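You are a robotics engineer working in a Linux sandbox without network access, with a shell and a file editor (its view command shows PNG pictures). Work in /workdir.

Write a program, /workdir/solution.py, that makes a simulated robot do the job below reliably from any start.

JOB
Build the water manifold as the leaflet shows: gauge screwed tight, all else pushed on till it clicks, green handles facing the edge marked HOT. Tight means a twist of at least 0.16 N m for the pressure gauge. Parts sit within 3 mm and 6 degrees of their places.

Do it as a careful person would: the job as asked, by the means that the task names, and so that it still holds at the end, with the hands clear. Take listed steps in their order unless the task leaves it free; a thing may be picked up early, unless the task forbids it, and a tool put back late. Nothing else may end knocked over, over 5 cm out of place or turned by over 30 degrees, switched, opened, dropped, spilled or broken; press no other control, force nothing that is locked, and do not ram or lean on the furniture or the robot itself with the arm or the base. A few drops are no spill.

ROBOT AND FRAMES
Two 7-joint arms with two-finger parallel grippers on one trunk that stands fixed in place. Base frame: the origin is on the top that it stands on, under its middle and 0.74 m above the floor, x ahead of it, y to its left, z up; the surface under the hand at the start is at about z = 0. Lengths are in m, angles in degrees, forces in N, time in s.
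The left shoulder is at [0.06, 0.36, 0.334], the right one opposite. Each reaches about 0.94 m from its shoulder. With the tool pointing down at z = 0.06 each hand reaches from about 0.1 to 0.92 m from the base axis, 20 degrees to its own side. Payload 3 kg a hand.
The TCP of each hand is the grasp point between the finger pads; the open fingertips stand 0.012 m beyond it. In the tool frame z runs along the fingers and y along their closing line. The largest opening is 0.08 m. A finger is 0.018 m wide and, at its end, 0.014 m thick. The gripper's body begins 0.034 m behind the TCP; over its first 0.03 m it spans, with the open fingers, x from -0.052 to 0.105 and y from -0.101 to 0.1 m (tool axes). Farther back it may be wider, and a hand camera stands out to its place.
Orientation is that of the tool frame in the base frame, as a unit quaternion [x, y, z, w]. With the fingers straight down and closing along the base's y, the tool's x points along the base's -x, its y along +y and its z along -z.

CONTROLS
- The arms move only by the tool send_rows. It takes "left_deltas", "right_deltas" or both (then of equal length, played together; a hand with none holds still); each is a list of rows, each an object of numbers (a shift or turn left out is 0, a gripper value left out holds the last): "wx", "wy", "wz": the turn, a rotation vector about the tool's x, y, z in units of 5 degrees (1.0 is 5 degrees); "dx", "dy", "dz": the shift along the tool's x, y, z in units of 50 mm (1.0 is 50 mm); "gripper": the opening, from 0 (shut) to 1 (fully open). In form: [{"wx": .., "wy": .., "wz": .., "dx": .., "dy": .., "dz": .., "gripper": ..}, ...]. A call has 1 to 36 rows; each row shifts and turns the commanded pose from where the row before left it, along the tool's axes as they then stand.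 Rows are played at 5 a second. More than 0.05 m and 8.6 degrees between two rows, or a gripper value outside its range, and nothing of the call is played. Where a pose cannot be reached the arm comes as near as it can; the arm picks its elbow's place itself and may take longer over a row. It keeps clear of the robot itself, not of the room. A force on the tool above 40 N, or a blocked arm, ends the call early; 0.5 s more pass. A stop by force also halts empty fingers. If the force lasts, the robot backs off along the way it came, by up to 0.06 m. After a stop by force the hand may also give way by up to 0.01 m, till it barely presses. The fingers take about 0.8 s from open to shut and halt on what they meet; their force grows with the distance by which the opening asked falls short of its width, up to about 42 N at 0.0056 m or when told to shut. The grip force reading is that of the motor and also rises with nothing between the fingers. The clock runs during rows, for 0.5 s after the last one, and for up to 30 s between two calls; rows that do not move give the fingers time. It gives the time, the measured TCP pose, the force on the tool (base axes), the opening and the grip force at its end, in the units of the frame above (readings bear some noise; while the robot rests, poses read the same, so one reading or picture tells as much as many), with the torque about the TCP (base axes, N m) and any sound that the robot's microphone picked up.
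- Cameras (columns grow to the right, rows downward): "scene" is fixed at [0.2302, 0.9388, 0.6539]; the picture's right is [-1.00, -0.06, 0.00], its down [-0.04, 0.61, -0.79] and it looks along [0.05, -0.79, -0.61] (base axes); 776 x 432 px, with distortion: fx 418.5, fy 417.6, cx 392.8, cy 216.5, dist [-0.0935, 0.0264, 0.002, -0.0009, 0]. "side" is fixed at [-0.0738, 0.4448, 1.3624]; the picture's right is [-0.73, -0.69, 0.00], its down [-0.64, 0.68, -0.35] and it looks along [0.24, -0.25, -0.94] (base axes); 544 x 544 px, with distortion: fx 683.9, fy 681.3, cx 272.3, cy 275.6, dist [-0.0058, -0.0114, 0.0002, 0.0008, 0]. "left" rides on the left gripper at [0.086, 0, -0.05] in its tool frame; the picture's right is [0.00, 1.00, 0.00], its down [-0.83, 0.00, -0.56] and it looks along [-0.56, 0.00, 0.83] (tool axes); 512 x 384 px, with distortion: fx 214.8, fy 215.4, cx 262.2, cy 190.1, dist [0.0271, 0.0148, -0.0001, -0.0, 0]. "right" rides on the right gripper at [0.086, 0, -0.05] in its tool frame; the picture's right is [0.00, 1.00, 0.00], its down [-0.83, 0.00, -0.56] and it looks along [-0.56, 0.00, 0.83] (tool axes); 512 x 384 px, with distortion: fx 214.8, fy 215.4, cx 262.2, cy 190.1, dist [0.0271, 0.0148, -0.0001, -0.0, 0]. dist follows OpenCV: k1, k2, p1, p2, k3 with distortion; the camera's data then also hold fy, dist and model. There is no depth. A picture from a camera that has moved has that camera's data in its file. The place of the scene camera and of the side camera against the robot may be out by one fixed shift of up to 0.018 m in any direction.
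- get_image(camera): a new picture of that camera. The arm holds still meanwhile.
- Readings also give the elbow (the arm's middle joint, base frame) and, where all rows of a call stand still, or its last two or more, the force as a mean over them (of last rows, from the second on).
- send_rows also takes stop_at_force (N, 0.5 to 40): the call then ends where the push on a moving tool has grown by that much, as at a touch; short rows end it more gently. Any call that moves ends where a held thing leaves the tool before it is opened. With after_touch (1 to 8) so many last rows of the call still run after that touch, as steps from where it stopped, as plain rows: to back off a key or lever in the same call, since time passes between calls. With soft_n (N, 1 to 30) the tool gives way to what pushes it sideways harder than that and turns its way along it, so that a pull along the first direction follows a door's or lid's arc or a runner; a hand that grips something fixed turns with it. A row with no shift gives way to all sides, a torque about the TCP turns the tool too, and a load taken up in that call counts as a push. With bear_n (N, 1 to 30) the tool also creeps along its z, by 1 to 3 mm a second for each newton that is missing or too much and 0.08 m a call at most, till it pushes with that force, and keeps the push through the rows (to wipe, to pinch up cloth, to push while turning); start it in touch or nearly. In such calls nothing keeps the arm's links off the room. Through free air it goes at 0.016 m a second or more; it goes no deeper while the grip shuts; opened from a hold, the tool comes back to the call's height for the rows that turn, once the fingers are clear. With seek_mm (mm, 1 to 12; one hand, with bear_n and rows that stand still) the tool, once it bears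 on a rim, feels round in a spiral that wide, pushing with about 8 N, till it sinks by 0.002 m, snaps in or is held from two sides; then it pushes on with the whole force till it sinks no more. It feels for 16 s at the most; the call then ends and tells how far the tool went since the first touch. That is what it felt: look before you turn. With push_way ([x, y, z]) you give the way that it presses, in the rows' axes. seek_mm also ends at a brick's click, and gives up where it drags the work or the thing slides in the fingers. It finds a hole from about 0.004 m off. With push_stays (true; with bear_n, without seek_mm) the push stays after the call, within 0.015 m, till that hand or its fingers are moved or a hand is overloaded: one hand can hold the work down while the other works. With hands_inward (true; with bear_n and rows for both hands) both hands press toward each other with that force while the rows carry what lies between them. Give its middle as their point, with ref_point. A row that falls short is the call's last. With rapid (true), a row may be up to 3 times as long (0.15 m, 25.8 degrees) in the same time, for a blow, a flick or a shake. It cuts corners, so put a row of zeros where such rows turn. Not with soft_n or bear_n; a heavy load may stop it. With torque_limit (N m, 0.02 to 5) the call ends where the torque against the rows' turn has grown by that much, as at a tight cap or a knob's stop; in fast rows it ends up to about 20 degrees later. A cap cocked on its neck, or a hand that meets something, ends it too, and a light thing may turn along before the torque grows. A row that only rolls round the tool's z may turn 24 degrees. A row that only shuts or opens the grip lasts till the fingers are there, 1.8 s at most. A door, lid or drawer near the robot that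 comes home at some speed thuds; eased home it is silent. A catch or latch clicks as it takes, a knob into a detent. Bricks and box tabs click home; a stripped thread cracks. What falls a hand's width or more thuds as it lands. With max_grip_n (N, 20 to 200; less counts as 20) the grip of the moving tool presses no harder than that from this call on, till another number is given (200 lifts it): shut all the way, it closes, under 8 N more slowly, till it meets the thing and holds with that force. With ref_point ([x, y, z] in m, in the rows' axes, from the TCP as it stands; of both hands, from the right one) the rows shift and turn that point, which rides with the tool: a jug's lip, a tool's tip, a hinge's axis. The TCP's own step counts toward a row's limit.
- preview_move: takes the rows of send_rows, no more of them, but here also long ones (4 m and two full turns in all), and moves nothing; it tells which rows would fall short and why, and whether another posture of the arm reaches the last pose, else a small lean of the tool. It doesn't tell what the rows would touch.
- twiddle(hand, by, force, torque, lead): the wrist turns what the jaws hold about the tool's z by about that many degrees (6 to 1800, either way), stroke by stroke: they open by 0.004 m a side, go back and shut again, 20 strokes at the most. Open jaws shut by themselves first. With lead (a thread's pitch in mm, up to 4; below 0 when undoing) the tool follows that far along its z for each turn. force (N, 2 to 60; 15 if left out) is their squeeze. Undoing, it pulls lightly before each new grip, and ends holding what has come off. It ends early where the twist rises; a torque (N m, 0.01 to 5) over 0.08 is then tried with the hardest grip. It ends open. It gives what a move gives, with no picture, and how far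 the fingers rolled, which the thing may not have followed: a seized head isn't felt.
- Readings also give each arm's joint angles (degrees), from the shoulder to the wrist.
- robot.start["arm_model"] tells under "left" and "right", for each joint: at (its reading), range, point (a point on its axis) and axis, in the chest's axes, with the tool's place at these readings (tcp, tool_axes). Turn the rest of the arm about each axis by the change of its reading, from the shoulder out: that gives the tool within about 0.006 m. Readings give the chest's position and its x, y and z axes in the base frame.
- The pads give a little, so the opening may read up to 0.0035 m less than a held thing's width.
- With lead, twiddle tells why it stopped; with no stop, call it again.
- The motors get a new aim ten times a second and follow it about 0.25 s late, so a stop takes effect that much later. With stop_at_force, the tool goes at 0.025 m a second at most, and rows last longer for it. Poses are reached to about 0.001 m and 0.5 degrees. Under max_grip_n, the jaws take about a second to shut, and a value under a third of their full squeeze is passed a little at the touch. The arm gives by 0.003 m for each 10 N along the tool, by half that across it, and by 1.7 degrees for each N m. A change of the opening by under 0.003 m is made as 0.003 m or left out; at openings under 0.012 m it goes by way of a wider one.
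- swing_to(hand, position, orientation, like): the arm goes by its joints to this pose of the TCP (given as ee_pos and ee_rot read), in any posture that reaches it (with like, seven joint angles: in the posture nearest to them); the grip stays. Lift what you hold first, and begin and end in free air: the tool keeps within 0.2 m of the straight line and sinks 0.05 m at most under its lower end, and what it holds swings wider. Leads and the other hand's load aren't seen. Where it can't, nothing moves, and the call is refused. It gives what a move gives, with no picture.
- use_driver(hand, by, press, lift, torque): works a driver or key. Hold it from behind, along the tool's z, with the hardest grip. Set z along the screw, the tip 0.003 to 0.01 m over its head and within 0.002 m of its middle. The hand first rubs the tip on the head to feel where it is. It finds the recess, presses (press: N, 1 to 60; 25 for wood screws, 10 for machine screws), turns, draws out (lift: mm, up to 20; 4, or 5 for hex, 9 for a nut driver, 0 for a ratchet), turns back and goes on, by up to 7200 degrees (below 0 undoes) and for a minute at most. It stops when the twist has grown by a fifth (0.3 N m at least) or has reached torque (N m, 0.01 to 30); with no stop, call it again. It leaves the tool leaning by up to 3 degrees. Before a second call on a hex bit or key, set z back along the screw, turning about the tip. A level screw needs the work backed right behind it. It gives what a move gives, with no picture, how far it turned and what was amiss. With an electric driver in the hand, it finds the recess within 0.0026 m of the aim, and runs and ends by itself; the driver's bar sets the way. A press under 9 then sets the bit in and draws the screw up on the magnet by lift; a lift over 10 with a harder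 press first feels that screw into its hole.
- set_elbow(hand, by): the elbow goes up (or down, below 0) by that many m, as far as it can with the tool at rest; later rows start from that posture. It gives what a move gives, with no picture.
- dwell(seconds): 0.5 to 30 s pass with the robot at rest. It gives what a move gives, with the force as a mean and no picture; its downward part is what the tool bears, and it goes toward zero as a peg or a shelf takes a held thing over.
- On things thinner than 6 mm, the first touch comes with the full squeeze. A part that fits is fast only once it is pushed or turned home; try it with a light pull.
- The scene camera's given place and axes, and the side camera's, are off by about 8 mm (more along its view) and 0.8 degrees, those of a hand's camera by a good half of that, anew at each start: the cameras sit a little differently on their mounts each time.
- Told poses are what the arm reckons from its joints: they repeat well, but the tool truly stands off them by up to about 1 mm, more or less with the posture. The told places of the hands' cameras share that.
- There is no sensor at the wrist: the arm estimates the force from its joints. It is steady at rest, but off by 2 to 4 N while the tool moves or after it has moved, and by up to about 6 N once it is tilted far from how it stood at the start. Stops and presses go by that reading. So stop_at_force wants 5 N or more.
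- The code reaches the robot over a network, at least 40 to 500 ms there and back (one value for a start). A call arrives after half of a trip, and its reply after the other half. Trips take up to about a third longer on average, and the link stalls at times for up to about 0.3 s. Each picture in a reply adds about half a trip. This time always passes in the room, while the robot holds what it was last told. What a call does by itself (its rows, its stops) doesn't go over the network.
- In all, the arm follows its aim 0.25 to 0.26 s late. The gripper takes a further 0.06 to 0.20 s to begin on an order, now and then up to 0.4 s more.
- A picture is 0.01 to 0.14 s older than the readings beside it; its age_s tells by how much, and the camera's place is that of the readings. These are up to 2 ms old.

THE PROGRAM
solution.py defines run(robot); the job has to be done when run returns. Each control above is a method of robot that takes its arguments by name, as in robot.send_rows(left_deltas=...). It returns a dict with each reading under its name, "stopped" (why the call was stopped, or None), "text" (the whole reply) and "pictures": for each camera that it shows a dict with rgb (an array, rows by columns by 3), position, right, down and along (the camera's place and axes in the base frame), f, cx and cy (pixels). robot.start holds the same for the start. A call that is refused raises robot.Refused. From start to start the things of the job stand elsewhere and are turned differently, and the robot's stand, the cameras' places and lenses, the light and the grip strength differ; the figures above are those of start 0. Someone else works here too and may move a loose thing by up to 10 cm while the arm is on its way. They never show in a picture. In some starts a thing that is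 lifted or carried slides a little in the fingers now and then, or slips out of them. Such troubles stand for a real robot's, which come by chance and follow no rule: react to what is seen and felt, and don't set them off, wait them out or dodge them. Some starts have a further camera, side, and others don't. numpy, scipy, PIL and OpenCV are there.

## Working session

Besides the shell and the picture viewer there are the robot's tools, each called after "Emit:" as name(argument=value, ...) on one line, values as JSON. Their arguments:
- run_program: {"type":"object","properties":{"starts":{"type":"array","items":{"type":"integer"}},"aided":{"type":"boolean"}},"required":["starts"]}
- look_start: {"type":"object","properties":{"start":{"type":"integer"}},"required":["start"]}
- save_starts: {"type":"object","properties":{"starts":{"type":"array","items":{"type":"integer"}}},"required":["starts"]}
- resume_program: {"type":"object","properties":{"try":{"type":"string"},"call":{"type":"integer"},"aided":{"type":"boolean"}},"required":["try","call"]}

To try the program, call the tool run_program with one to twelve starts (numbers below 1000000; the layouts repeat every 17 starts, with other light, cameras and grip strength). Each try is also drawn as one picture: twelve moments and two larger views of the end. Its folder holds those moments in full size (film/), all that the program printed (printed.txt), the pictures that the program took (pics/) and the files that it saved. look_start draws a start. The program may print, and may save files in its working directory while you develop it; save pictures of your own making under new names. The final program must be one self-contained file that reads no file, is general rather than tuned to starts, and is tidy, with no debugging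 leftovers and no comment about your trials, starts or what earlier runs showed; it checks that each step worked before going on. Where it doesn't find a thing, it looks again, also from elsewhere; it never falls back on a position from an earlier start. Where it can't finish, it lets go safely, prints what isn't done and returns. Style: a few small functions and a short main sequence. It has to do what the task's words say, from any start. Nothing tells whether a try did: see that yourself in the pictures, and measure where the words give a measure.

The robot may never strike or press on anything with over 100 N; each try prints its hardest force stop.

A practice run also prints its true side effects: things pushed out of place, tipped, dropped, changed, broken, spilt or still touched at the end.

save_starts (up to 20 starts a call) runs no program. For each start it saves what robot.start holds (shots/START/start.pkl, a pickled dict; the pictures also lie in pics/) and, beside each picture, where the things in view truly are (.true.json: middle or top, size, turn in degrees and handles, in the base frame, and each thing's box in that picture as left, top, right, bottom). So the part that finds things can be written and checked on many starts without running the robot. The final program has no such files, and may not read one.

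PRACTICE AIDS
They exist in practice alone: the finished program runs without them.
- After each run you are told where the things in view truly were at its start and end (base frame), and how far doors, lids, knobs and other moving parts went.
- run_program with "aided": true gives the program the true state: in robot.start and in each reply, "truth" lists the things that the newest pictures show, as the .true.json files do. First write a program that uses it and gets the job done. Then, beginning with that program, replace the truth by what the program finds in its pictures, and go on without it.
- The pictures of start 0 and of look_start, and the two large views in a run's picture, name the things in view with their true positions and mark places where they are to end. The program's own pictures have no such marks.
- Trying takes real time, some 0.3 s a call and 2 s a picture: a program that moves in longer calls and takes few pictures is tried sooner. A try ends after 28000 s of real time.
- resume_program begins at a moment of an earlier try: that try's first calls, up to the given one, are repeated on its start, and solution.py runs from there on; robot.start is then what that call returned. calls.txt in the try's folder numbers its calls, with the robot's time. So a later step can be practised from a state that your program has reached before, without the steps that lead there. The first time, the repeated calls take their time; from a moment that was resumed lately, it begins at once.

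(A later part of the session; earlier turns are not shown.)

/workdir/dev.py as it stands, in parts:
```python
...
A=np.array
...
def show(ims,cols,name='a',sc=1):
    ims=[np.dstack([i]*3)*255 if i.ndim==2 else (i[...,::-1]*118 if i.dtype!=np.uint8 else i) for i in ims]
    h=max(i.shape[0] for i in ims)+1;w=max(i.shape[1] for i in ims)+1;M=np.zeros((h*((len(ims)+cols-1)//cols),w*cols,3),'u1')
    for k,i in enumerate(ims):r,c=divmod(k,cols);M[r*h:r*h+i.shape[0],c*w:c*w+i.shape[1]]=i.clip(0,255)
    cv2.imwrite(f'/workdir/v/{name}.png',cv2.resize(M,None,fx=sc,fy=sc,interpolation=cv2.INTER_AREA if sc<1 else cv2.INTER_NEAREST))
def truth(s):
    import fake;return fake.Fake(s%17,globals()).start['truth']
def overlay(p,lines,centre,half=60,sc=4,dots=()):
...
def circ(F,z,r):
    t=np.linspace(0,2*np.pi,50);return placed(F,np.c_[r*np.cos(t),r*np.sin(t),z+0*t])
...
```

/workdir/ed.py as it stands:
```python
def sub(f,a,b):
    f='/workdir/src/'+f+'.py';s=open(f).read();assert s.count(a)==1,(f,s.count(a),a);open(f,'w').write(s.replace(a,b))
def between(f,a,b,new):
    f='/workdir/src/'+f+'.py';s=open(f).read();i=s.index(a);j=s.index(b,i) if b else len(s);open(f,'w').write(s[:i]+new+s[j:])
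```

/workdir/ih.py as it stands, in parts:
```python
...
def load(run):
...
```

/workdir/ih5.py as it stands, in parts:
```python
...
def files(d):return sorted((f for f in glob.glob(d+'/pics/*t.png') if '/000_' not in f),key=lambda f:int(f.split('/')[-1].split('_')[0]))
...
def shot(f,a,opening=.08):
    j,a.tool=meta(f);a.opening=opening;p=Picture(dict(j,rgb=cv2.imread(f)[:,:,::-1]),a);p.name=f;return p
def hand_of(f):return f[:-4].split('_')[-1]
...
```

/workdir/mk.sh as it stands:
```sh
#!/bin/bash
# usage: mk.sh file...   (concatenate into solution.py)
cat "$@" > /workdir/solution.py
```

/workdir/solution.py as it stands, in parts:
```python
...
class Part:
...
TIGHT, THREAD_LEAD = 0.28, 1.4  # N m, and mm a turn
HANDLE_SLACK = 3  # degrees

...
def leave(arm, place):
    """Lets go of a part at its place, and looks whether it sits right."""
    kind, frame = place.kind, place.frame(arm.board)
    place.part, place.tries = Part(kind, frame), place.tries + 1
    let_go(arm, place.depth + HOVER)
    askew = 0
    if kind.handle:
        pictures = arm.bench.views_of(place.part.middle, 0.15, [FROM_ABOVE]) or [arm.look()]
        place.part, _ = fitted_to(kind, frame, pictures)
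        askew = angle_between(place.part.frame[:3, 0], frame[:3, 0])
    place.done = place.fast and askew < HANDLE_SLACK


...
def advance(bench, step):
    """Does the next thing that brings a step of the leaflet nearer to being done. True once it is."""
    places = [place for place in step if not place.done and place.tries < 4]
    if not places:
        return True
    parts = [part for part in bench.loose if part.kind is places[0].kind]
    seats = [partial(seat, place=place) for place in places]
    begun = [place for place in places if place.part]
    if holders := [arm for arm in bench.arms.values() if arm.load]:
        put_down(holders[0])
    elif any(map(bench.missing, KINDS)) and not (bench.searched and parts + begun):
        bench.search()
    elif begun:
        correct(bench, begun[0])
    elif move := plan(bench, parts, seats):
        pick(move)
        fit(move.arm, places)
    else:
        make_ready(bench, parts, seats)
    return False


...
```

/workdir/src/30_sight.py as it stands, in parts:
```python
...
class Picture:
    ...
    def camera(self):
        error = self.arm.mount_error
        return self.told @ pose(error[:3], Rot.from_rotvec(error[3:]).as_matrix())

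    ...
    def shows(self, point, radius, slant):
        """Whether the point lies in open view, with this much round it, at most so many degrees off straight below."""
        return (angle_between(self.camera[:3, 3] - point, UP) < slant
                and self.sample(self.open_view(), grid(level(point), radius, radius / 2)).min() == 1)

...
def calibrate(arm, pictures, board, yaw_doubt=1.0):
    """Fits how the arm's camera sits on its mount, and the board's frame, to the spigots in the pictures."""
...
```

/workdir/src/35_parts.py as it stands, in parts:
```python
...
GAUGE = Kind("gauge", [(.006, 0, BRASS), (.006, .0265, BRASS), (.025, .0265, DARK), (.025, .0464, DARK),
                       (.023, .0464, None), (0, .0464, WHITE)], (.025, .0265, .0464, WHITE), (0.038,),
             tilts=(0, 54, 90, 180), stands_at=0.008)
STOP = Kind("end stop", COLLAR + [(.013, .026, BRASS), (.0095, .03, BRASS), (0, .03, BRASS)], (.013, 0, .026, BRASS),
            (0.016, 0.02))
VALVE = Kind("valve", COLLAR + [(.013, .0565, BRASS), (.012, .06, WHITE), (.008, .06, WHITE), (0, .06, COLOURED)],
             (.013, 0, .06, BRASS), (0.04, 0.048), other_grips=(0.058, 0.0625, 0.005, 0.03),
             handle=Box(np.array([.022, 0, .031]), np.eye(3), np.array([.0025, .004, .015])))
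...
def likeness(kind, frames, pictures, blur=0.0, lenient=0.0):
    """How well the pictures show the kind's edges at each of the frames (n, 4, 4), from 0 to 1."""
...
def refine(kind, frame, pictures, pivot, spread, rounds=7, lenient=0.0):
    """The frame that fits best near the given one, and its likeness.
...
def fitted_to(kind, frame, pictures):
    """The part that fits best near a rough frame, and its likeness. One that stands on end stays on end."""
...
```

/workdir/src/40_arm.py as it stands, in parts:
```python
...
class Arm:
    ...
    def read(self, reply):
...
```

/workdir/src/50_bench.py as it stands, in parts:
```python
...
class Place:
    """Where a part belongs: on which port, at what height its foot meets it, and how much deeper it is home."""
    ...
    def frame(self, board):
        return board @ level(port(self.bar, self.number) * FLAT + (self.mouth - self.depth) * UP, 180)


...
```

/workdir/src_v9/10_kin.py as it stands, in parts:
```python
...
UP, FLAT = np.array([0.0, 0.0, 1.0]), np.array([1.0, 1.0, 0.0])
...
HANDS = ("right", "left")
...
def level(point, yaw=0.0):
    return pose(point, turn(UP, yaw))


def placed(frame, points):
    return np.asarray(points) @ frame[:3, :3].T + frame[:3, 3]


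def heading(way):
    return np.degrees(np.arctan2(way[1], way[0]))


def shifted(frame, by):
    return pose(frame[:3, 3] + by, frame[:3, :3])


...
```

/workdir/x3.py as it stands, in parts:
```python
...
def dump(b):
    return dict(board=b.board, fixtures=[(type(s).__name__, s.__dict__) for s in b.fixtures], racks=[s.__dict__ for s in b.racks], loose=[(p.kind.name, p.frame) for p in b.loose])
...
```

```bash
cd /workdir && cat o1.txt o2.txt
```

```text
0 92 ..lh6(120,-15)>(1,-15)[3.2,2.6] STICK l red stub(30, 30) [167. 455.] >105(15,45)t15f-0.0c5.5 [159. 484.] lh3(-170,-15)>(17,-15)[4.2,4.9] ..............
1 20 ...lh6(130,-15)>(-5,-15)[3.4,2.5] ..............
2 20 ...lh6(80,15)>(-15,15)[4.3,2.8] ..............
3 98 ...STICK l red stub(30, 42) [209. 446.] >0(45,45)t3f0.0c3.5 [239. 446.] rh6(-40,30)>(114,30)[3.0,2.1] ..............
4 23 ..lh6(100,0)>(-12,0)[3.3,2.1] lh3(60,15)>(-10,15)[5.6,4.6] ..............
5 77 ...STICK l red stub(30, 42) [166. 399.] >90(0,60)t18f-0.0c10.4 >75(-15,60)t18f-0.0c6.2 [174. 458.] lh6(-170,-15)>(-1,-15)[4.4,2.6] ..............
6 109 ..lh6(70,0)>(-9,0)[3.6,2.3] STICK l red stub(30, 42) [207. 459.] >-15(30,45)t3f0.0c3.5 [236. 451.] lh3(70,15)>(-21,15)[4.8,4.5] .....lh5(-45,-15)>(-35,-15)[0.7,4.4] ........
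7 110 ..lh6(120,-15)>(3,-15)[2.9,2.6] STICK l red stub(30, 42) [201. 446.] >0(45,45)t3f0.0c3.5 [231. 446.] lh3(80,15)>(-15,15)[4.6,4.5] ..............
8 129 ..lh6(120,0)>(-15,0)[3.7,2.3] STICK l red stub(30, 42) [212. 462.] >-15(30,45)t3f0.0c3.4 [241. 454.] lh3(-50,30)>(-15,30)[5.8,3.0] ..............
9 22 ...lh6(70,15)>(-26,15)[4.4,2.7] ..............
10 93 ..lh6(110,-15)>(0,-15)[3.1,2.7] STICK l red stub(30, 30) [160. 440.] >75(-15,60)t30f-0.0c6.9 [168. 469.] lh3(-100,-15)>(15,-15)[3.9,4.5] ..............
11 94 ...STICK l red stub(30, 42) [193. 449.] >-15(30,45)t3f0.0c3.6 [222. 441.] lh6(80,15)>(-29,15)[4.7,2.5] ..............
12 97 ..lh6(120,0)>(-13,0)[3.0,2.1] STICK l red stub(30, 42) [211. 472.] >-30(15,45)t3f0.0c3.4 [237. 457.] lh3(70,15)>(-9,15)[5.2,4.7] .....lh2(121,15)>(150,15)[1.6,5.3] ........
13 116 ..lh6(-110,0)>(-15,0)[3.4,2.5] STICK l red stub(30, 30) [160. 459.] >105(15,45)t15f-0.0c4.4 [152. 488.] lh3(-110,-15)>(14,-15)[4.1,4.5] .....lh5(-165,30)>(-150,30)[1.3,3.0] ........
14 125 ..lh6(70,0)>(-18,0)[4.1,2.4] STICK l blue stub(50, 15) [145. 455.] >75(15,45)t30f0.2c9.3 [153. 484.] lh3(-110,-15)>(8,-15)[4.1,4.5] ..............
15 104 ...STICK l red stub(30, 30) [170. 349.] >60(-60,60)t30f-0.2c9.7 >105(15,45)t15f-0.0c9.6 >105(15,45)t15f-0.0c10.5 >90(0,45)t15f-0.0c8.4 [169. 463.] lh6(-100,-15)>(0,-15)[4.1,3.2] ..............
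16 104 ..lh6(120,0)>(-12,0)[3.1,2.1] STICK l red stub(30, 30) [169. 353.] >60(-60,60)t30f-0.2c9.8 >105(15,45)t15f-0.0c9.8 >105(15,45)t15f-0.0c10.5 >90(0,45)t15f-0.0c8.5 [168. 467.] lh3(-100,-15)>(14,-15)[4.0,4.5] ..............
```

```bash
cd /workdir && python mkfinal.py && cp solution.py final_v10.py && cp -r src src_v10 && md5sum solution.py
```

```text
unknown []
unused top ['run']
unused attrs []
lines 1796 max width 120 over 130: 0
3dcd9d446691e45f1425f892eca09d79  solution.py
```

Emit:
run_program(starts=[152,105,106,107])

```text
start 152: the program ran to its end; ended at 1416 s after 789 calls; force stops 0; side effects: none; picture: runs/043_start152/film.png
truly, at the start (base frame, m): copper hammer arrestor middle [0.235, -0.195, 0.053], turned -98.0 degrees; green-handled valve middle [0.166, -0.006, 0.03], turned -98.0 degrees; red pipe stub middle [0.23, 0.58, 0.05], turned -90.0 degrees; brass end stop middle [0.169, 0.353, 0.015], turned -99.0 degrees; green-handled valve middle [0.149, -0.087, 0.03], turned -96.0 degrees; red pipe stub middle [0.285, 0.53, 0.05], turned -90.0 degrees; green-handled valve middle [0.218, -0.074, 0.03], turned -109.0 degrees; red pipe stub middle [0.34, 0.58, 0.05], turned -90.0 degrees; brass end stop middle [0.275, 0.45, 0.015], turned -48.0 degrees; copper hammer arrestor middle [0.3, -0.195, 0.053], turned -98.0 degrees; green-handled valve middle [0.286, -0.083, 0.03], turned -114.0 degrees; blue pipe stub middle [0.23, 0.53, 0.05], turned -90.0 degrees; green-handled valve middle [0.404, -0.054, 0.03], turned -94.0 degrees; blue pipe stub middle [0.285, 0.58, 0.05], turned -90.0 degrees; green-handled valve middle [0.401, -0.118, 0.03], turned -73.0 degrees; blue pipe stub middle [0.34, 0.53, 0.05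], turned -90.0 degrees
truly, at the end (base frame, m): copper hammer arrestor middle [0.267, 0.335, 0.113], turned -113.0 degrees; green-handled valve middle [0.261, 0.277, 0.09], turned -89.0 degrees; red pipe stub middle [0.267, 0.104, 0.15], turned -135.0 degrees; brass end stop middle [0.267, 0.219, 0.075], turned 21.0 degrees; green-handled valve middle [0.261, 0.103, 0.09], turned -91.0 degrees; red pipe stub middle [0.267, 0.162, 0.15], turned -120.0 degrees; green-handled valve middle [0.261, 0.161, 0.09], turned -90.0 degrees; red pipe stub middle [0.267, 0.277, 0.15], turned -132.0 degrees; brass end stop middle [0.267, 0.045, 0.075], turned -168.0 degrees; copper hammer arrestor middle [0.363, 0.335, 0.113], turned -98.0 degrees; green-handled valve middle [0.357, 0.219, 0.09], turned -91.0 degrees; blue pipe stub middle [0.362, 0.162, 0.15], turned -135.0 degrees; green-handled valve middle [0.357, 0.161, 0.09], turned -88.0 degrees; blue pipe stub middle [0.363, 0.219, 0.15], turned -150.0 degrees; green-handled valve middle [0.357, 0.277, 0.09], turned -92.0 degrees; blue pipe stub middle [0.364, 0.277, 0.15], turned -120.0 degrees
Setback: the red stub does not go into its rack
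Not done: nothing

start 105: the program ran to its end; ended at 1194 s after 686 calls; force stops 0; side effects: none; picture: runs/043_start105/film.png
truly, at the start (base frame, m): copper hammer arrestor middle [0.235, -0.195, 0.053], turned -98.0 degrees; green-handled valve middle [0.12, -0.017, 0.03], turned -90.0 degrees; red pipe stub middle [0.23, 0.58, 0.05], turned -90.0 degrees; brass end stop middle [0.209, 0.446, 0.015], turned -64.0 degrees; green-handled valve middle [0.222, -0.116, 0.03], turned -102.0 degrees; red pipe stub middle [0.285, 0.53, 0.05], turned -90.0 degrees; green-handled valve middle [0.28, -0.053, 0.03], turned -90.0 degrees; red pipe stub middle [0.34, 0.58, 0.05], turned -90.0 degrees; brass end stop middle [0.299, 0.441, 0.015], turned -99.0 degrees; copper hammer arrestor middle [0.3, -0.195, 0.053], turned -98.0 degrees; green-handled valve middle [0.208, -0.047, 0.03], turned -125.0 degrees; blue pipe stub middle [0.23, 0.53, 0.05], turned -90.0 degrees; green-handled valve middle [0.485, -0.02, 0.03], turned -54.0 degrees; blue pipe stub middle [0.285, 0.58, 0.05], turned -90.0 degrees; green-handled valve middle [0.483, -0.095, 0.03], turned -128.0 degrees; blue pipe stub middle [0.34, 0.53, 0.05], turned -90.0 degrees
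truly, at the end (base frame, m): copper hammer arrestor middle [0.267, 0.335, 0.113], turned -114.0 degrees; green-handled valve middle [0.261, 0.161, 0.09], turned -88.0 degrees; red pipe stub middle [0.267, 0.103, 0.15], turned -135.0 degrees; brass end stop middle [0.267, 0.045, 0.075], turned 143.0 degrees; green-handled valve middle [0.261, 0.103, 0.09], turned -91.0 degrees; red pipe stub middle [0.268, 0.161, 0.15], turned -120.0 degrees; green-handled valve middle [0.261, 0.277, 0.09], turned -90.0 degrees; red pipe stub middle [0.267, 0.277, 0.15], turned -130.0 degrees; brass end stop middle [0.267, 0.219, 0.075], turned -159.0 degrees; copper hammer arrestor middle [0.363, 0.335, 0.113], turned -99.0 degrees; green-handled valve middle [0.357, 0.219, 0.09], turned -91.0 degrees; blue pipe stub middle [0.363, 0.162, 0.15], turned -135.0 degrees; green-handled valve middle [0.357, 0.161, 0.09], turned -88.0 degrees; blue pipe stub middle [0.363, 0.219, 0.15], turned -150.0 degrees; green-handled valve middle [0.357, 0.277, 0.09], turned -88.0 degrees; blue pipe stub middle [0.364, 0.277, 0.15], turned -150.0 degrees
Not done: nothing

start 106: the program ran to its end; ended at 1633 s after 873 calls; force stops 0; side effects: none; picture: runs/043_start106/film.png
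truly, at the start (base frame, m): copper hammer arrestor middle [0.235, -0.195, 0.053], turned -98.0 degrees; green-handled valve middle [0.145, 0.018, 0.03], turned -81.0 degrees; red pipe stub middle [0.23, 0.58, 0.05], turned -90.0 degrees; brass end stop middle [0.23, 0.459, 0.015], turned -110.0 degrees; green-handled valve middle [0.216, -0.117, 0.03], turned -88.0 degrees; red pipe stub middle [0.285, 0.53, 0.05], turned -90.0 degrees; green-handled valve middle [0.239, -0.07, 0.03], turned -103.0 degrees; red pipe stub middle [0.34, 0.58, 0.05], turned -90.0 degrees; brass end stop middle [0.295, 0.431, 0.015], turned -83.0 degrees; copper hammer arrestor middle [0.3, -0.195, 0.053], turned -98.0 degrees; green-handled valve middle [0.31, -0.133, 0.03], turned -86.0 degrees; blue pipe stub middle [0.23, 0.53, 0.05], turned -90.0 degrees; green-handled valve middle [0.403, -0.05, 0.03], turned -77.0 degrees; blue pipe stub middle [0.285, 0.58, 0.05], turned -90.0 degrees; green-handled valve middle [0.303, -0.063, 0.03], turned -68.0 degrees; blue pipe stub middle [0.34, 0.53, 0.05], turned -90.0 degrees
truly, at the end (base frame, m): copper hammer arrestor middle [0.363, 0.335, 0.113], turned -99.0 degrees; green-handled valve middle [0.357, 0.161, 0.09], turned -91.0 degrees; red pipe stub middle [0.267, 0.103, 0.15], turned -135.0 degrees; brass end stop middle [0.267, 0.045, 0.075], turned 161.0 degrees; green-handled valve middle [0.261, 0.103, 0.09], turned -89.0 degrees; red pipe stub middle [0.267, 0.161, 0.15], turned -120.0 degrees; green-handled valve middle [0.261, 0.277, 0.09], turned -90.0 degrees; red pipe stub middle [0.267, 0.277, 0.15], turned -131.0 degrees; brass end stop middle [0.267, 0.219, 0.075], turned 7.0 degrees; copper hammer arrestor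 middle [0.267, 0.335, 0.113], turned 168.0 degrees; green-handled valve middle [0.261, 0.161, 0.09], turned -92.0 degrees; blue pipe stub middle [0.363, 0.161, 0.15], turned -135.0 degrees; green-handled valve middle [0.357, 0.277, 0.09], turned -90.0 degrees; blue pipe stub middle [0.363, 0.219, 0.15], turned -151.0 degrees; green-handled valve middle [0.357, 0.219, 0.09], turned -91.0 degrees; blue pipe stub middle [0.363, 0.277, 0.15], turned -151.0 degrees
Setback: the valve slipped out of the right hand
Setback: the arrestor slipped out of the left hand
Setback: the hand cannot bring the red stub where it should go
Not done: nothing

start 107: the program ran to its end; ended at 1300 s after 750 calls; force stops 0; side effects: none; picture: runs/043_start107/film.png
truly, at the start (base frame, m): copper hammer arrestor middle [0.235, -0.195, 0.053], turned -98.0 degrees; green-handled valve middle [0.113, -0.026, 0.03], turned -91.0 degrees; red pipe stub middle [0.23, 0.58, 0.05], turned -90.0 degrees; brass end stop middle [0.166, 0.399, 0.015], turned -109.0 degrees; green-handled valve middle [0.152, -0.094, 0.03], turned -103.0 degrees; red pipe stub middle [0.285, 0.53, 0.05], turned -90.0 degrees; green-handled valve middle [0.272, -0.063, 0.03], turned -81.0 degrees; red pipe stub middle [0.34, 0.58, 0.05], turned -90.0 degrees; brass end stop middle [0.295, 0.461, 0.015], turned -45.0 degrees; copper hammer arrestor middle [0.3, -0.195, 0.053], turned -98.0 degrees; green-handled valve middle [0.269, -0.131, 0.03], turned -95.0 degrees; blue pipe stub middle [0.23, 0.53, 0.05], turned -90.0 degrees; green-handled valve middle [0.383, -0.062, 0.03], turned -102.0 degrees; blue pipe stub middle [0.285, 0.58, 0.05], turned -90.0 degrees; green-handled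 valve middle [0.444, -0.121, 0.03], turned -94.0 degrees; blue pipe stub middle [0.34, 0.53, 0.05], turned -90.0 degrees
truly, at the end (base frame, m): copper hammer arrestor middle [0.267, 0.335, 0.113], turned -113.0 degrees; green-handled valve middle [0.262, 0.161, 0.09], turned -91.0 degrees; red pipe stub middle [0.268, 0.103, 0.15], turned -135.0 degrees; brass end stop middle [0.267, 0.045, 0.075], turned 179.0 degrees; green-handled valve middle [0.261, 0.277, 0.09], turned -94.0 degrees; red pipe stub middle [0.268, 0.161, 0.15], turned -120.0 degrees; green-handled valve middle [0.358, 0.219, 0.09], turned -90.0 degrees; red pipe stub middle [0.267, 0.276, 0.15], turned -130.0 degrees; brass end stop middle [0.267, 0.219, 0.075], turned 75.0 degrees; copper hammer arrestor middle [0.363, 0.335, 0.113], turned -98.0 degrees; green-handled valve middle [0.262, 0.103, 0.09], turned -86.0 degrees; blue pipe stub middle [0.363, 0.161, 0.15], turned -135.0 degrees; green-handled valve middle [0.357, 0.161, 0.09], turned -91.0 degrees; blue pipe stub middle [0.364, 0.218, 0.15], turned -150.0 degrees; green-handled valve middle [0.357, 0.277, 0.09], turned -92.0 degrees; blue pipe stub middle [0.363, 0.277, 0.15], turned -150.0 degrees
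Not done: nothing
```

```bash
cd /workdir && cat > endpics.py <<'EOF'
import sys,glob,cv2,numpy as np
ims=[]
for r in sys.argv[1:]:
    fs=sorted((f for f in glob.glob(f'runs/{r}/pics/*t.png') if '/000_' not in f),key=lambda f:int(f.split('/')[-1].split('_')[0]))
    a=cv2.imread(fs[-1]).astype(np.float32); a=np.clip(a/np.median(a)*110,0,255).astype(np.uint8)
    b=cv2.imread(sorted(glob.glob(f'runs/{r}/film/*.png'))[-1]); b=cv2.resize(b,(int(b.shape[1]*384/b.shape[0]),384))
    im=np.hstack([a,b]); cv2.putText(im,r,(3,14),0,.5,(0,255,255),1); ims.append(im)
w=max(i.shape[1] for i in ims)
cv2.imwrite('v/m.png',np.vstack([np.pad(i,((0,0),(0,w-i.shape[1]),(0,0))) for i in ims]))
EOF
python endpics.py 043_start152 043_start105 043_start106 043_start107
```

```text
(no output)
```

View /workdir/v/m.png

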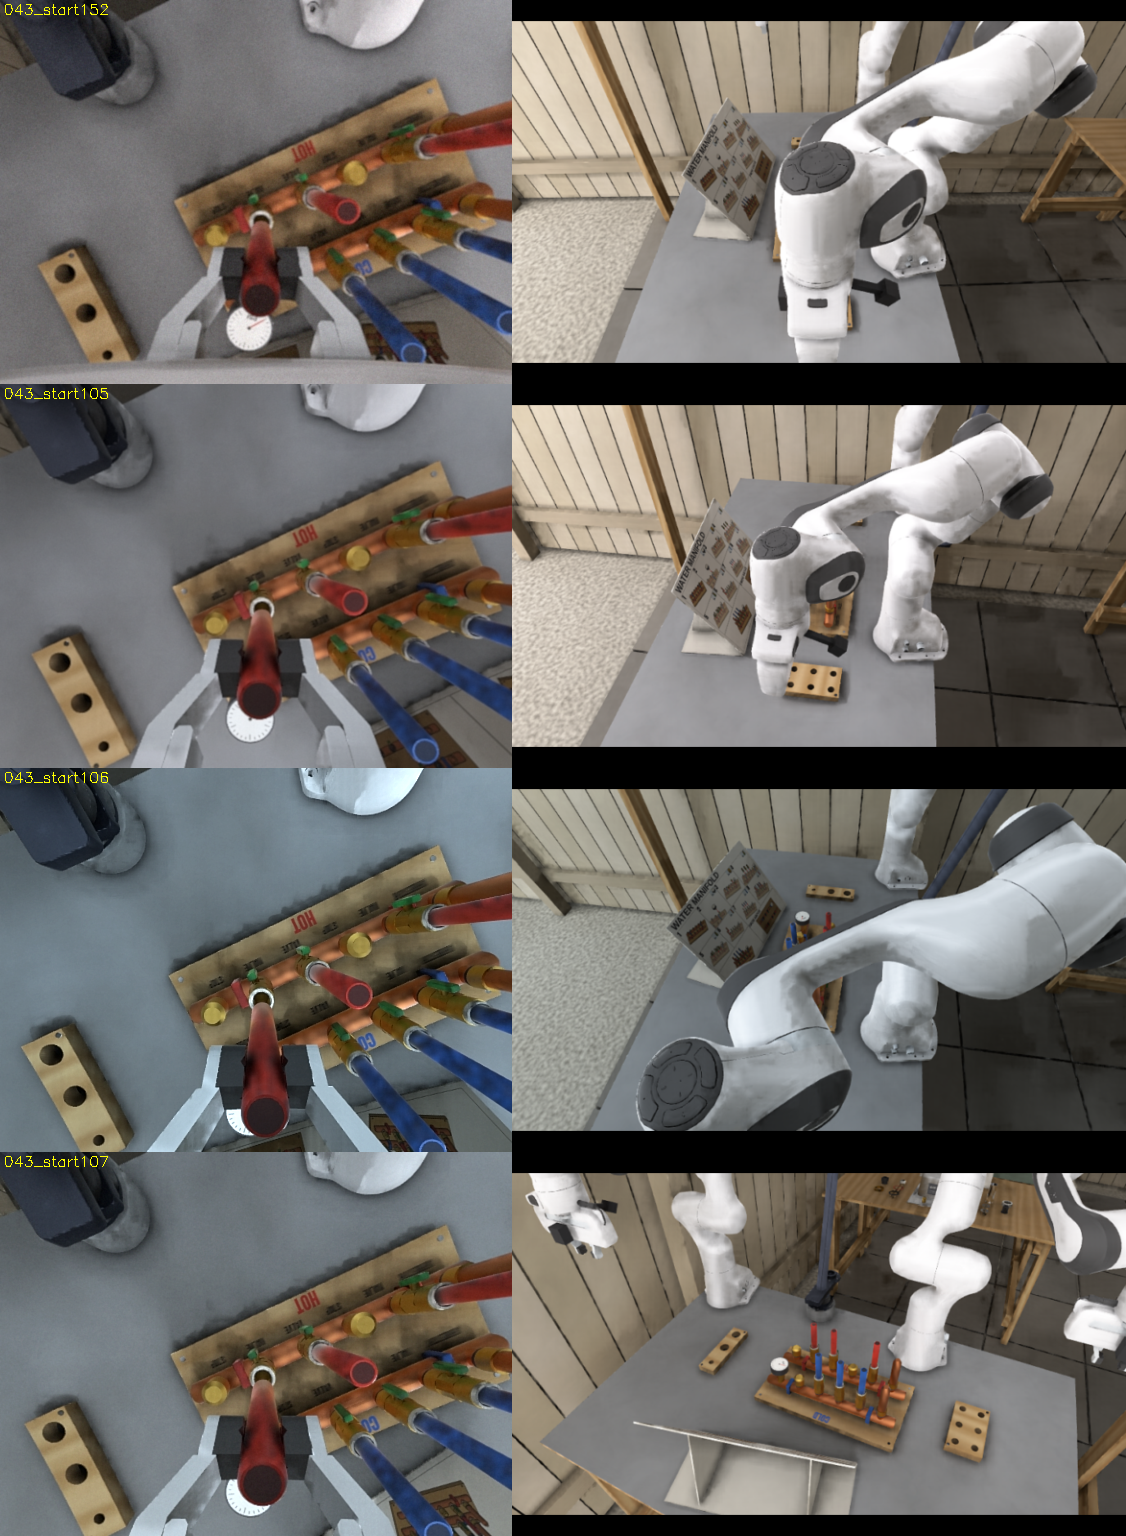

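Emit:
run_program(starts=[108,109,110,111])

```text
start 108: the program ran to its end; ended at 1236 s after 695 calls; force stops 0; side effects: none; picture: runs/044_start108/film.png
truly, at the start (base frame, m): copper hammer arrestor middle [0.235, -0.195, 0.053], turned -98.0 degrees; green-handled valve middle [0.099, 0.022, 0.03], turned -129.0 degrees; red pipe stub middle [0.23, 0.58, 0.05], turned -90.0 degrees; brass end stop middle [0.207, 0.459, 0.015], turned -119.0 degrees; green-handled valve middle [0.156, -0.124, 0.03], turned -117.0 degrees; red pipe stub middle [0.285, 0.53, 0.05], turned -90.0 degrees; green-handled valve middle [0.262, -0.047, 0.03], turned -77.0 degrees; red pipe stub middle [0.34, 0.58, 0.05], turned -90.0 degrees; brass end stop middle [0.261, 0.468, 0.015], turned -101.0 degrees; copper hammer arrestor middle [0.3, -0.195, 0.053], turned -98.0 degrees; green-handled valve middle [0.248, -0.134, 0.03], turned -100.0 degrees; blue pipe stub middle [0.23, 0.53, 0.05], turned -90.0 degrees; green-handled valve middle [0.347, -0.063, 0.03], turned -70.0 degrees; blue pipe stub middle [0.285, 0.58, 0.05], turned -90.0 degrees; green-handled valve middle [0.437, -0.086, 0.03], turned -69.0 degrees; blue pipe stub middle [0.34, 0.53, 0.05], turned -90.0 degrees
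truly, at the end (base frame, m): copper hammer arrestor middle [0.267, 0.335, 0.113], turned -113.0 degrees; green-handled valve middle [0.261, 0.277, 0.09], turned -90.0 degrees; red pipe stub middle [0.268, 0.104, 0.15], turned -135.0 degrees; brass end stop middle [0.267, 0.219, 0.075], turned -151.0 degrees; green-handled valve middle [0.261, 0.161, 0.09], turned -89.0 degrees; red pipe stub middle [0.267, 0.162, 0.15], turned -120.0 degrees; green-handled valve middle [0.357, 0.161, 0.09], turned -89.0 degrees; red pipe stub middle [0.267, 0.278, 0.15], turned -110.0 degrees; brass end stop middle [0.267, 0.045, 0.075], turned 169.0 degrees; copper hammer arrestor middle [0.363, 0.335, 0.113], turned -98.0 degrees; green-handled valve middle [0.261, 0.103, 0.09], turned -89.0 degrees; blue pipe stub middle [0.363, 0.161, 0.15], turned -135.0 degrees; green-handled valve middle [0.357, 0.219, 0.09], turned -91.0 degrees; blue pipe stub middle [0.363, 0.22, 0.15], turned -150.0 degrees; green-handled valve middle [0.357, 0.277, 0.09], turned -90.0 degrees; blue pipe stub middle [0.363, 0.277, 0.15], turned -150.0 degrees
Setback: the end stop is not where it was
Not done: nothing

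start 109: the program ran to its end; ended at 2092 s after 960 calls; force stops 0; side effects: none; picture: runs/044_start109/film.png
truly, at the start (base frame, m): copper hammer arrestor middle [0.235, -0.195, 0.053], turned -98.0 degrees; green-handled valve middle [0.096, 0.025, 0.03], turned -71.0 degrees; red pipe stub middle [0.23, 0.58, 0.05], turned -90.0 degrees; brass end stop middle [0.201, 0.446, 0.015], turned -130.0 degrees; green-handled valve middle [0.109, -0.105, 0.03], turned -117.0 degrees; red pipe stub middle [0.285, 0.53, 0.05], turned -90.0 degrees; green-handled valve middle [0.193, -0.052, 0.03], turned -121.0 degrees; red pipe stub middle [0.34, 0.58, 0.05], turned -90.0 degrees; brass end stop middle [0.26, 0.455, 0.015], turned -63.0 degrees; copper hammer arrestor middle [0.3, -0.195, 0.053], turned -98.0 degrees; green-handled valve middle [0.291, -0.059, 0.03], turned -77.0 degrees; blue pipe stub middle [0.23, 0.53, 0.05], turned -90.0 degrees; green-handled valve middle [0.392, -0.059, 0.03], turned -89.0 degrees; blue pipe stub middle [0.285, 0.58, 0.05], turned -90.0 degrees; green-handled valve middle [0.282, -0.12, 0.03], turned -68.0 degrees; blue pipe stub middle [0.34, 0.53, 0.05], turned -90.0 degrees
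truly, at the end (base frame, m): copper hammer arrestor middle [0.267, 0.335, 0.113], turned -113.0 degrees; green-handled valve middle [0.261, 0.161, 0.09], turned -89.0 degrees; red pipe stub middle [0.267, 0.102, 0.15], turned -135.0 degrees; brass end stop middle [0.267, 0.219, 0.075], turned 131.0 degrees; green-handled valve middle [0.357, 0.277, 0.09], turned -91.0 degrees; red pipe stub middle [0.268, 0.16, 0.15], turned -120.0 degrees; green-handled valve middle [0.261, 0.103, 0.09], turned -89.0 degrees; red pipe stub middle [0.267, 0.277, 0.15], turned -110.0 degrees; brass end stop middle [0.267, 0.045, 0.075], turned 177.0 degrees; copper hammer arrestor middle [0.363, 0.335, 0.113], turned -99.0 degrees; green-handled valve middle [0.357, 0.161, 0.09], turned -90.0 degrees; blue pipe stub middle [0.363, 0.161, 0.15], turned -136.0 degrees; green-handled valve middle [0.357, 0.218, 0.09], turned -88.0 degrees; blue pipe stub middle [0.364, 0.218, 0.15], turned -150.0 degrees; green-handled valve middle [0.261, 0.277, 0.09], turned -92.0 degrees; blue pipe stub middle [0.364, 0.277, 0.15], turned -151.0 degrees
Setback: the valve slipped out of the left hand
Setback: the valve slipped out of the left hand
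Setback: the valve slipped out of the right hand
Not done: nothing

start 110: the program ran to its end; ended at 1283 s after 791 calls; force stops 0; side effects: none; picture: runs/044_start110/film.png
truly, at the start (base frame, m): copper hammer arrestor middle [0.235, -0.195, 0.053], turned -98.0 degrees; green-handled valve middle [0.091, 0.036, 0.03], turned -101.0 degrees; red pipe stub middle [0.23, 0.58, 0.05], turned -90.0 degrees; brass end stop middle [0.211, 0.462, 0.015], turned -95.0 degrees; green-handled valve middle [0.136, -0.058, 0.03], turned -55.0 degrees; red pipe stub middle [0.285, 0.53, 0.05], turned -90.0 degrees; green-handled valve middle [0.2, -0.082, 0.03], turned -88.0 degrees; red pipe stub middle [0.34, 0.58, 0.05], turned -90.0 degrees; brass end stop middle [0.267, 0.451, 0.015], turned -90.0 degrees; copper hammer arrestor middle [0.3, -0.195, 0.053], turned -98.0 degrees; green-handled valve middle [0.289, -0.123, 0.03], turned -71.0 degrees; blue pipe stub middle [0.23, 0.53, 0.05], turned -90.0 degrees; green-handled valve middle [0.47, -0.07, 0.03], turned -88.0 degrees; blue pipe stub middle [0.285, 0.58, 0.05], turned -90.0 degrees; green-handled valve middle [0.39, -0.116, 0.03], turned -66.0 degrees; blue pipe stub middle [0.34, 0.53, 0.05], turned -90.0 degrees
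truly, at the end (base frame, m): copper hammer arrestor middle [0.267, 0.335, 0.113], turned -113.0 degrees; green-handled valve middle [0.261, 0.161, 0.09], turned -93.0 degrees; red pipe stub middle [0.267, 0.103, 0.15], turned -135.0 degrees; brass end stop middle [0.267, 0.219, 0.075], turned -45.0 degrees; green-handled valve middle [0.261, 0.277, 0.09], turned -90.0 degrees; red pipe stub middle [0.267, 0.161, 0.15], turned -120.0 degrees; green-handled valve middle [0.357, 0.219, 0.09], turned -90.0 degrees; red pipe stub middle [0.267, 0.276, 0.15], turned -139.0 degrees; brass end stop middle [0.267, 0.045, 0.075], turned 135.0 degrees; copper hammer arrestor middle [0.363, 0.335, 0.113], turned -99.0 degrees; green-handled valve middle [0.357, 0.161, 0.09], turned -90.0 degrees; blue pipe stub middle [0.363, 0.161, 0.15], turned -135.0 degrees; green-handled valve middle [0.261, 0.103, 0.09], turned -91.0 degrees; blue pipe stub middle [0.364, 0.219, 0.15], turned -150.0 degrees; green-handled valve middle [0.357, 0.276, 0.09], turned -85.0 degrees; blue pipe stub middle [0.363, 0.277, 0.15], turned -150.0 degrees
Not done: nothing

start 111: the program ran to its end; ended at 1327 s after 686 calls; force stops 0; side effects: none; picture: runs/044_start111/film.png
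truly, at the start (base frame, m): copper hammer arrestor middle [0.235, -0.195, 0.053], turned -98.0 degrees; green-handled valve middle [0.148, 0.034, 0.03], turned -92.0 degrees; red pipe stub middle [0.23, 0.58, 0.05], turned -90.0 degrees; brass end stop middle [0.222, 0.437, 0.015], turned -99.0 degrees; green-handled valve middle [0.203, -0.053, 0.03], turned -116.0 degrees; red pipe stub middle [0.285, 0.53, 0.05], turned -90.0 degrees; green-handled valve middle [0.289, -0.066, 0.03], turned -79.0 degrees; red pipe stub middle [0.34, 0.58, 0.05], turned -90.0 degrees; brass end stop middle [0.298, 0.436, 0.015], turned -75.0 degrees; copper hammer arrestor middle [0.3, -0.195, 0.053], turned -98.0 degrees; green-handled valve middle [0.276, -0.126, 0.03], turned -100.0 degrees; blue pipe stub middle [0.23, 0.53, 0.05], turned -90.0 degrees; green-handled valve middle [0.464, -0.021, 0.03], turned -125.0 degrees; blue pipe stub middle [0.285, 0.58, 0.05], turned -90.0 degrees; green-handled valve middle [0.442, -0.109, 0.03], turned -114.0 degrees; blue pipe stub middle [0.34, 0.53, 0.05], turned -90.0 degrees
truly, at the end (base frame, m): copper hammer arrestor middle [0.267, 0.335, 0.113], turned -114.0 degrees; green-handled valve middle [0.261, 0.277, 0.09], turned -90.0 degrees; red pipe stub middle [0.267, 0.103, 0.15], turned -135.0 degrees; brass end stop middle [0.267, 0.045, 0.075], turned 171.0 degrees; green-handled valve middle [0.357, 0.219, 0.09], turned -92.0 degrees; red pipe stub middle [0.268, 0.161, 0.15], turned -120.0 degrees; green-handled valve middle [0.261, 0.161, 0.09], turned -90.0 degrees; red pipe stub middle [0.267, 0.276, 0.15], turned -120.0 degrees; brass end stop middle [0.267, 0.219, 0.075], turned -120.0 degrees; copper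 hammer arrestor middle [0.363, 0.335, 0.113], turned -99.0 degrees; green-handled valve middle [0.261, 0.103, 0.09], turned -89.0 degrees; blue pipe stub middle [0.363, 0.161, 0.15], turned -135.0 degrees; green-handled valve middle [0.357, 0.161, 0.09], turned -93.0 degrees; blue pipe stub middle [0.363, 0.219, 0.15], turned -151.0 degrees; green-handled valve middle [0.357, 0.277, 0.09], turned -92.0 degrees; blue pipe stub middle [0.364, 0.276, 0.15], turned -151.0 degrees
Setback: the valve slipped out of the right hand
Not done: nothing
```

```bash
cd /workdir && cat > endfit.py <<'EOF'
from ih5 import *
for r in sys.argv[1:]:
    d='runs/'+r;F=files(d)
    arms={h:types.SimpleNamespace(hand=h,mount_error=np.zeros(6),casts=[],load=None) for h in HANDS}
    for h in HANDS: arms[h].board=calibrate(arms[h],[shot(f,arms[h]) for f in F[:17] if hand_of(f)==h],level(A([.315,.19,0])),.002)
    P=[shot(f,arms['left'],.03) for f in F[-32:] if hand_of(f)=='left'];o=[]
    for pl in (Place(GAUGE,'cold',6,depth=.01),Place(STOP,'cold',5),Place(STOP,'hot',3),Place(STOP,'hot',6)):
        home=pl.frame(arms['left'].board);zs=np.arange(-6,20,.5)/1e3
        Q=[p for p in P if likeness(pl.kind,A([shifted(home,z*UP) for z in zs]),[p],.001).max()>.25 and norm(p.camera[:3,3]-home[:3,3])<.3]
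        s=likeness(pl.kind,A([shifted(home,z*UP) for z in zs]),Q)
        fr,sc=refine(pl.kind,shifted(home,zs[s.argmax()]*UP),Q,level(home[:3,3]),[.001,.001,.001,0,0,0])
        o.append(f'{pl.kind.name[-5:]} {pl.bar[0]}{pl.number} {((fr[:3,3]-home[:3,3])*1e3).round(1)} s{sc:.2f} n{len(Q)}')
    print(r,' | '.join(o),'| twiddles',open(d+'/calls.txt').read().count('twiddle'),flush=True)
EOF
python endfit.py 036_start100 036_start102 036_start103 043_start152 043_start105 043_start106 043_start107 $(ls runs | grep ^044)
```

```text
036_start100 gauge c6 [ 0.1 -0.  -0.3] s0.51 n2 |  stop c5 [ 0.2 -0.2  0.7] s0.35 n3 |  stop h3 [-0.4 -0.3  1. ] s0.31 n9 |  stop h6 [-0.3  0.6  3.2] s0.33 n4 | twiddles 2
036_start102 gauge c6 [-0.4 -0.3 -0.8] s0.57 n6 |  stop c5 [-0.   0.1  0.8] s0.31 n6 |  stop h3 [-0.3 -0.1  1.2] s0.29 n10 |  stop h6 [-0.6  0.4  2.2] s0.31 n4 | twiddles 2
036_start103 gauge c6 [ 0.3 -1.6 -3.1] s0.55 n2 |  stop c5 [ 0.1 -0.1  1.1] s0.40 n3 |  stop h3 [-0.8  0.   1.2] s0.30 n10 |  stop h6 [-0.7  0.1  0.4] s0.30 n4 | twiddles 2
043_start152 gauge c6 [-0.3 -1.1 -1.8] s0.54 n3 |  stop c5 [-0.4  0.1  1. ] s0.31 n6 |  stop h3 [-0.3 -0.   1.4] s0.32 n10 |  stop h6 [-0.8  1.   1.9] s0.29 n4 | twiddles 2
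043_start105 gauge c6 [ 0.1 -1.3 -2.1] s0.54 n4 |  stop c5 [-0.3 -0.2  0. ] s0.35 n6 |  stop h3 [-0.3 -0.4  0.9] s0.32 n11 |  stop h6 [-0.6 -0.1  0.6] s0.29 n7 | twiddles 2
043_start106 gauge c6 [-0.3 -0.4 -1.5] s0.56 n2 |  stop c5 [-0.4  0.1  1. ] s0.38 n3 |  stop h3 [-0.9 -0.1  0.6] s0.35 n7 |  stop h6 [-0.8 -0.1 -0.4] s0.42 n9 | twiddles 2
043_start107 gauge c6 [ 0.9 -1.  -2. ] s0.59 n3 |  stop c5 [-0.3 -0.   2.7] s0.39 n3 |  stop h3 [-0.5 -0.3  0.7] s0.32 n12 |  stop h6 [-0.4 -0.3  1.1] s0.32 n6 | twiddles 2
044_start108 gauge c6 [ 0.3 -1.8 -2.7] s0.57 n3 |  stop c5 [ 0.7 -0.1 -0.3] s0.33 n4 |  stop h3 [-0.9 -0.3  1.6] s0.32 n11 |  stop h6 [-0.6  0.   0.4] s0.30 n8 | twiddles 2
044_start109 gauge c6 [0.2 0.8 1.6] s0.45 n2 |  stop c5 [ 0.4 -0.8 -1.3] s0.41 n2 |  stop h3 [-0.5  0.   1.5] s0.36 n7 |  stop h6 [-0.3 -0.6  0.1] s0.46 n6 | twiddles 2
044_start110 gauge c6 [-1.1 -0.  -0.9] s0.58 n2 |  stop c5 [-0.2  0.1  0.7] s0.36 n4 |  stop h3 [-0.2 -0.   1.6] s0.35 n7 |  stop h6 [-0.6  0.1  1.9] s0.34 n3 | twiddles 2
044_start111 gauge c6 [ 0.2 -1.3 -2.9] s0.59 n1 |  stop c5 [ 0.3 -0.5  0.4] s0.39 n2 |  stop h3 [-0.5 -0.1  1.6] s0.33 n7 |  stop h6 [-0.4 -0.1  2. ] s0.33 n3 | twiddles 2
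```

```bash
cd /workdir; cat > hd.py <<'EOF'
from ih5 import *
H=[]
for d in sorted(glob.glob('runs/02[7-9]_*')+glob.glob('runs/03[0-48]_*')):
    L=open(d+'/log.txt').read().split('\n');F=files(d)
    S=pickle.load(open(d+'/truth.pkl','rb'));hover=None
    for l in L:
        if m:=re.match(r'(\d+) pic (\d+)',l):f=F[int(m[2])-1]
        if m:=re.match(r'## hover valve ([\d.]+) \[(.*?)\] \| est \[(.*?)\] (\S+) true .*?\[(.*?)\] (\S+) (\S+)',l):
            hover=((float(m[4])-float(m[6])+180)%360-180,f)
        if m:=re.match(r'## handle (\S+) \| est \[(.*?)\] (\S+) true .*?\[(.*?)\] (\S+) (\S+)',l):
            c=A(m[4].split(),float)/1e3;w=lambda a:(a+90+180)%360-180
            last=[t for n,_,T in S for t in T if 'valve' in t['name'] and norm(A(t['centre'])-c)<.01][-1]
            H.append((d,f,w(float(m[3])),w(float(m[5])),w(last['yaw']),hover[0] if hover else np.nan,c,float(m[6]),A(m[2].split(),float)/1e3));hover=None
pickle.dump(H,open('handles.pkl','wb'))
v=A([h[2:6] for h in H]);print(len(v))
for n,x in (('est-true',v[:,0]-v[:,1]),('true at leave',v[:,1]),('final',v[:,2]),('later change',v[:,2]-v[:,1]),('hover est-true',v[:,3])):
    x=x[np.isfinite(x)&(np.abs(x)<12)];print(n,'mean %.2f sd %.2f'%(x.mean(),x.std()),np.histogram(np.abs(x),[0,1.5,2.5,3.5,4.5,5.5,99])[0])
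for h in H:
    if abs(h[4])>=3.5 or abs(h[2]-h[3])>2.9:print(h[1],np.round(h[2:6],1),h[6],h[7])
EOF
python hd.py
```

```text
272
est-true mean 0.07 sd 1.11 [221  44   7   0   0   0]
true at leave mean -0.53 sd 2.33 [147  58  33  14   3  11]
final mean -0.49 sd 1.51 [172  71  23   6   0   0]
later change mean 0.06 sd 1.89 [230   4   9  13   1   9]
hover est-true mean 0.67 sd 1.93 [124  68  34   8   0   6]
runs/027_start11/pics/328_right.png [-5.6 -6.  -4.   5.6] [0.358 0.162 0.091] 2.0
runs/027_start11/pics/339_right.png [-2.6 -4.  -4.   3.3] [0.358 0.161 0.091] 2.0
runs/028_start44/pics/591_left.png [-2.6 -4.  -4.   3.6] [0.262 0.103 0.09 ] 1.0
runs/030_start78/pics/556_left.png [-3.4 -4.  -4.  88.8] [0.261 0.278 0.09 ] 1.0
runs/033_start93/pics/299_right.png [ 1.  -2.  -2.   2.3] [0.357 0.277 0.09 ] 0.0
runs/034_start95/pics/480_left.png [-2.5 -4.  -4.   3.4] [0.261 0.161 0.091] 0.0
runs/038_start117/pics/452_right.png [-3.  -4.  -4.   3.1] [0.262 0.162 0.09 ] 1.0
```

```bash
cd /workdir && cat > hd2.py <<'EOF'
from ih5 import *
for r,bar,n in (('044_start110','cold',2),('043_start107','hot',2),('043_start107','hot',5)):
    d='runs/'+r;F=files(d)
    arms={h:types.SimpleNamespace(hand=h,mount_error=np.zeros(6),casts=[],load=None) for h in HANDS}
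    for h in HANDS: arms[h].board=calibrate(arms[h],[shot(f,arms[h]) for f in F[:17] if hand_of(f)==h],level(A([.315,.19,0])),.002)
    o=[];ims=[]
    for f in F[17:]:
        a=arms[hand_of(f)];p=shot(f,a,.042);home=Place(VALVE,bar,n).frame(a.board)
        if norm(p.camera[:3,3]-home[:3,3])<.28 and p.shows(placed(home,[.01,0,.04]),.02,45):
            part,s=fitted_to(VALVE,home,[p])
            if s>.33:
                o.append(f'{f.split("/")[-1][:-4]}:{(heading(part.frame[:3,0])+360)%360-180:.1f}({s:.2f})')
                if len(ims)<3: ims.append(overlay(p,[circ(part.frame,.06,.012),placed(part.frame,A([[.022,0,.016],[.022,0,.046]]))],part.middle,45,4))
    print(r,bar,n,*o)
    if '110' in r: show(ims,3,'a')
EOF
python hd2.py
```

```text
044_start110 cold 2 326_right:2.2(0.40) 343_right:1.1(0.52) 357_right:8.2(0.54) 384_left:2.5(0.46) 397_left:10.2(0.47) 429_right:4.9(0.45) 444_right:5.2(0.48) 475_right:-1.3(0.54) 603_left:6.7(0.47) 668_left:6.4(0.41)
043_start107 hot 2 459_left:-2.5(0.51) 473_left:-3.6(0.49) 487_left:5.0(0.44) 497_left:5.6(0.42) 559_left:-7.9(0.45) 592_right:2.9(0.44) 625_left:-0.9(0.44) 656_left:-3.6(0.47) 719_left:-2.9(0.34)
043_start107 hot 5 532_right:2.8(0.49) 656_left:-4.6(0.49) 689_left:4.3(0.49) 748_left:6.2(0.50) 782_left:7.0(0.36)
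```

View /workdir/v/a.png

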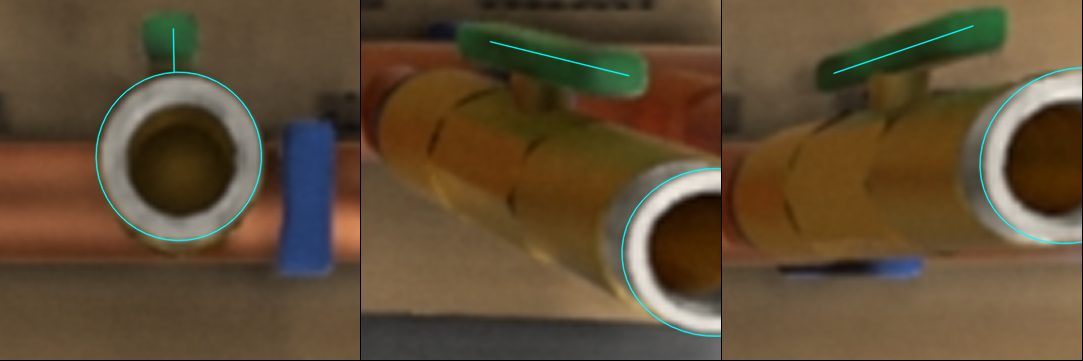

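```bash
cd /workdir && python - <<'EOF'
from ed import *
sub('70_work','HANDLE_SLACK = 3  # degrees','HANDLE_SLACK = (2, 2.5, 3, 3.5)  # degrees, after each try')
sub('70_work','''    place.part, place.tries = Part(kind, frame), place.tries + 1
''','''    place.part, slack = Part(kind, frame), HANDLE_SLACK[place.tries]
    place.tries += 1
''')
sub('70_work','askew < HANDLE_SLACK','askew < slack')
sub('80_main','place.tries < 4]','place.tries < len(HANDLE_SLACK)]')
EOF
grep -n 'tries' src/*.py; ./mk.sh src/[0-9]*.py; python -c "import ast;ast.parse(open('/workdir/solution.py').read())"
```

```text
src/50_bench.py:15:    tries: int = 0
src/70_work.py:88:        limit = PUSH + 2 * min(place.tries, 2) if left < place.depth - 0.007 else GENTLE + 3
src/70_work.py:118:    """Takes the push off and tries the part with a light pull toward the frame above it, which sets it straight."""
src/70_work.py:152:    place.part, slack = Part(kind, frame), HANDLE_SLACK[place.tries]
src/70_work.py:153:    place.tries += 1
src/80_main.py:17:    places = [place for place in step if not place.done and place.tries < len(HANDLE_SLACK)]
```

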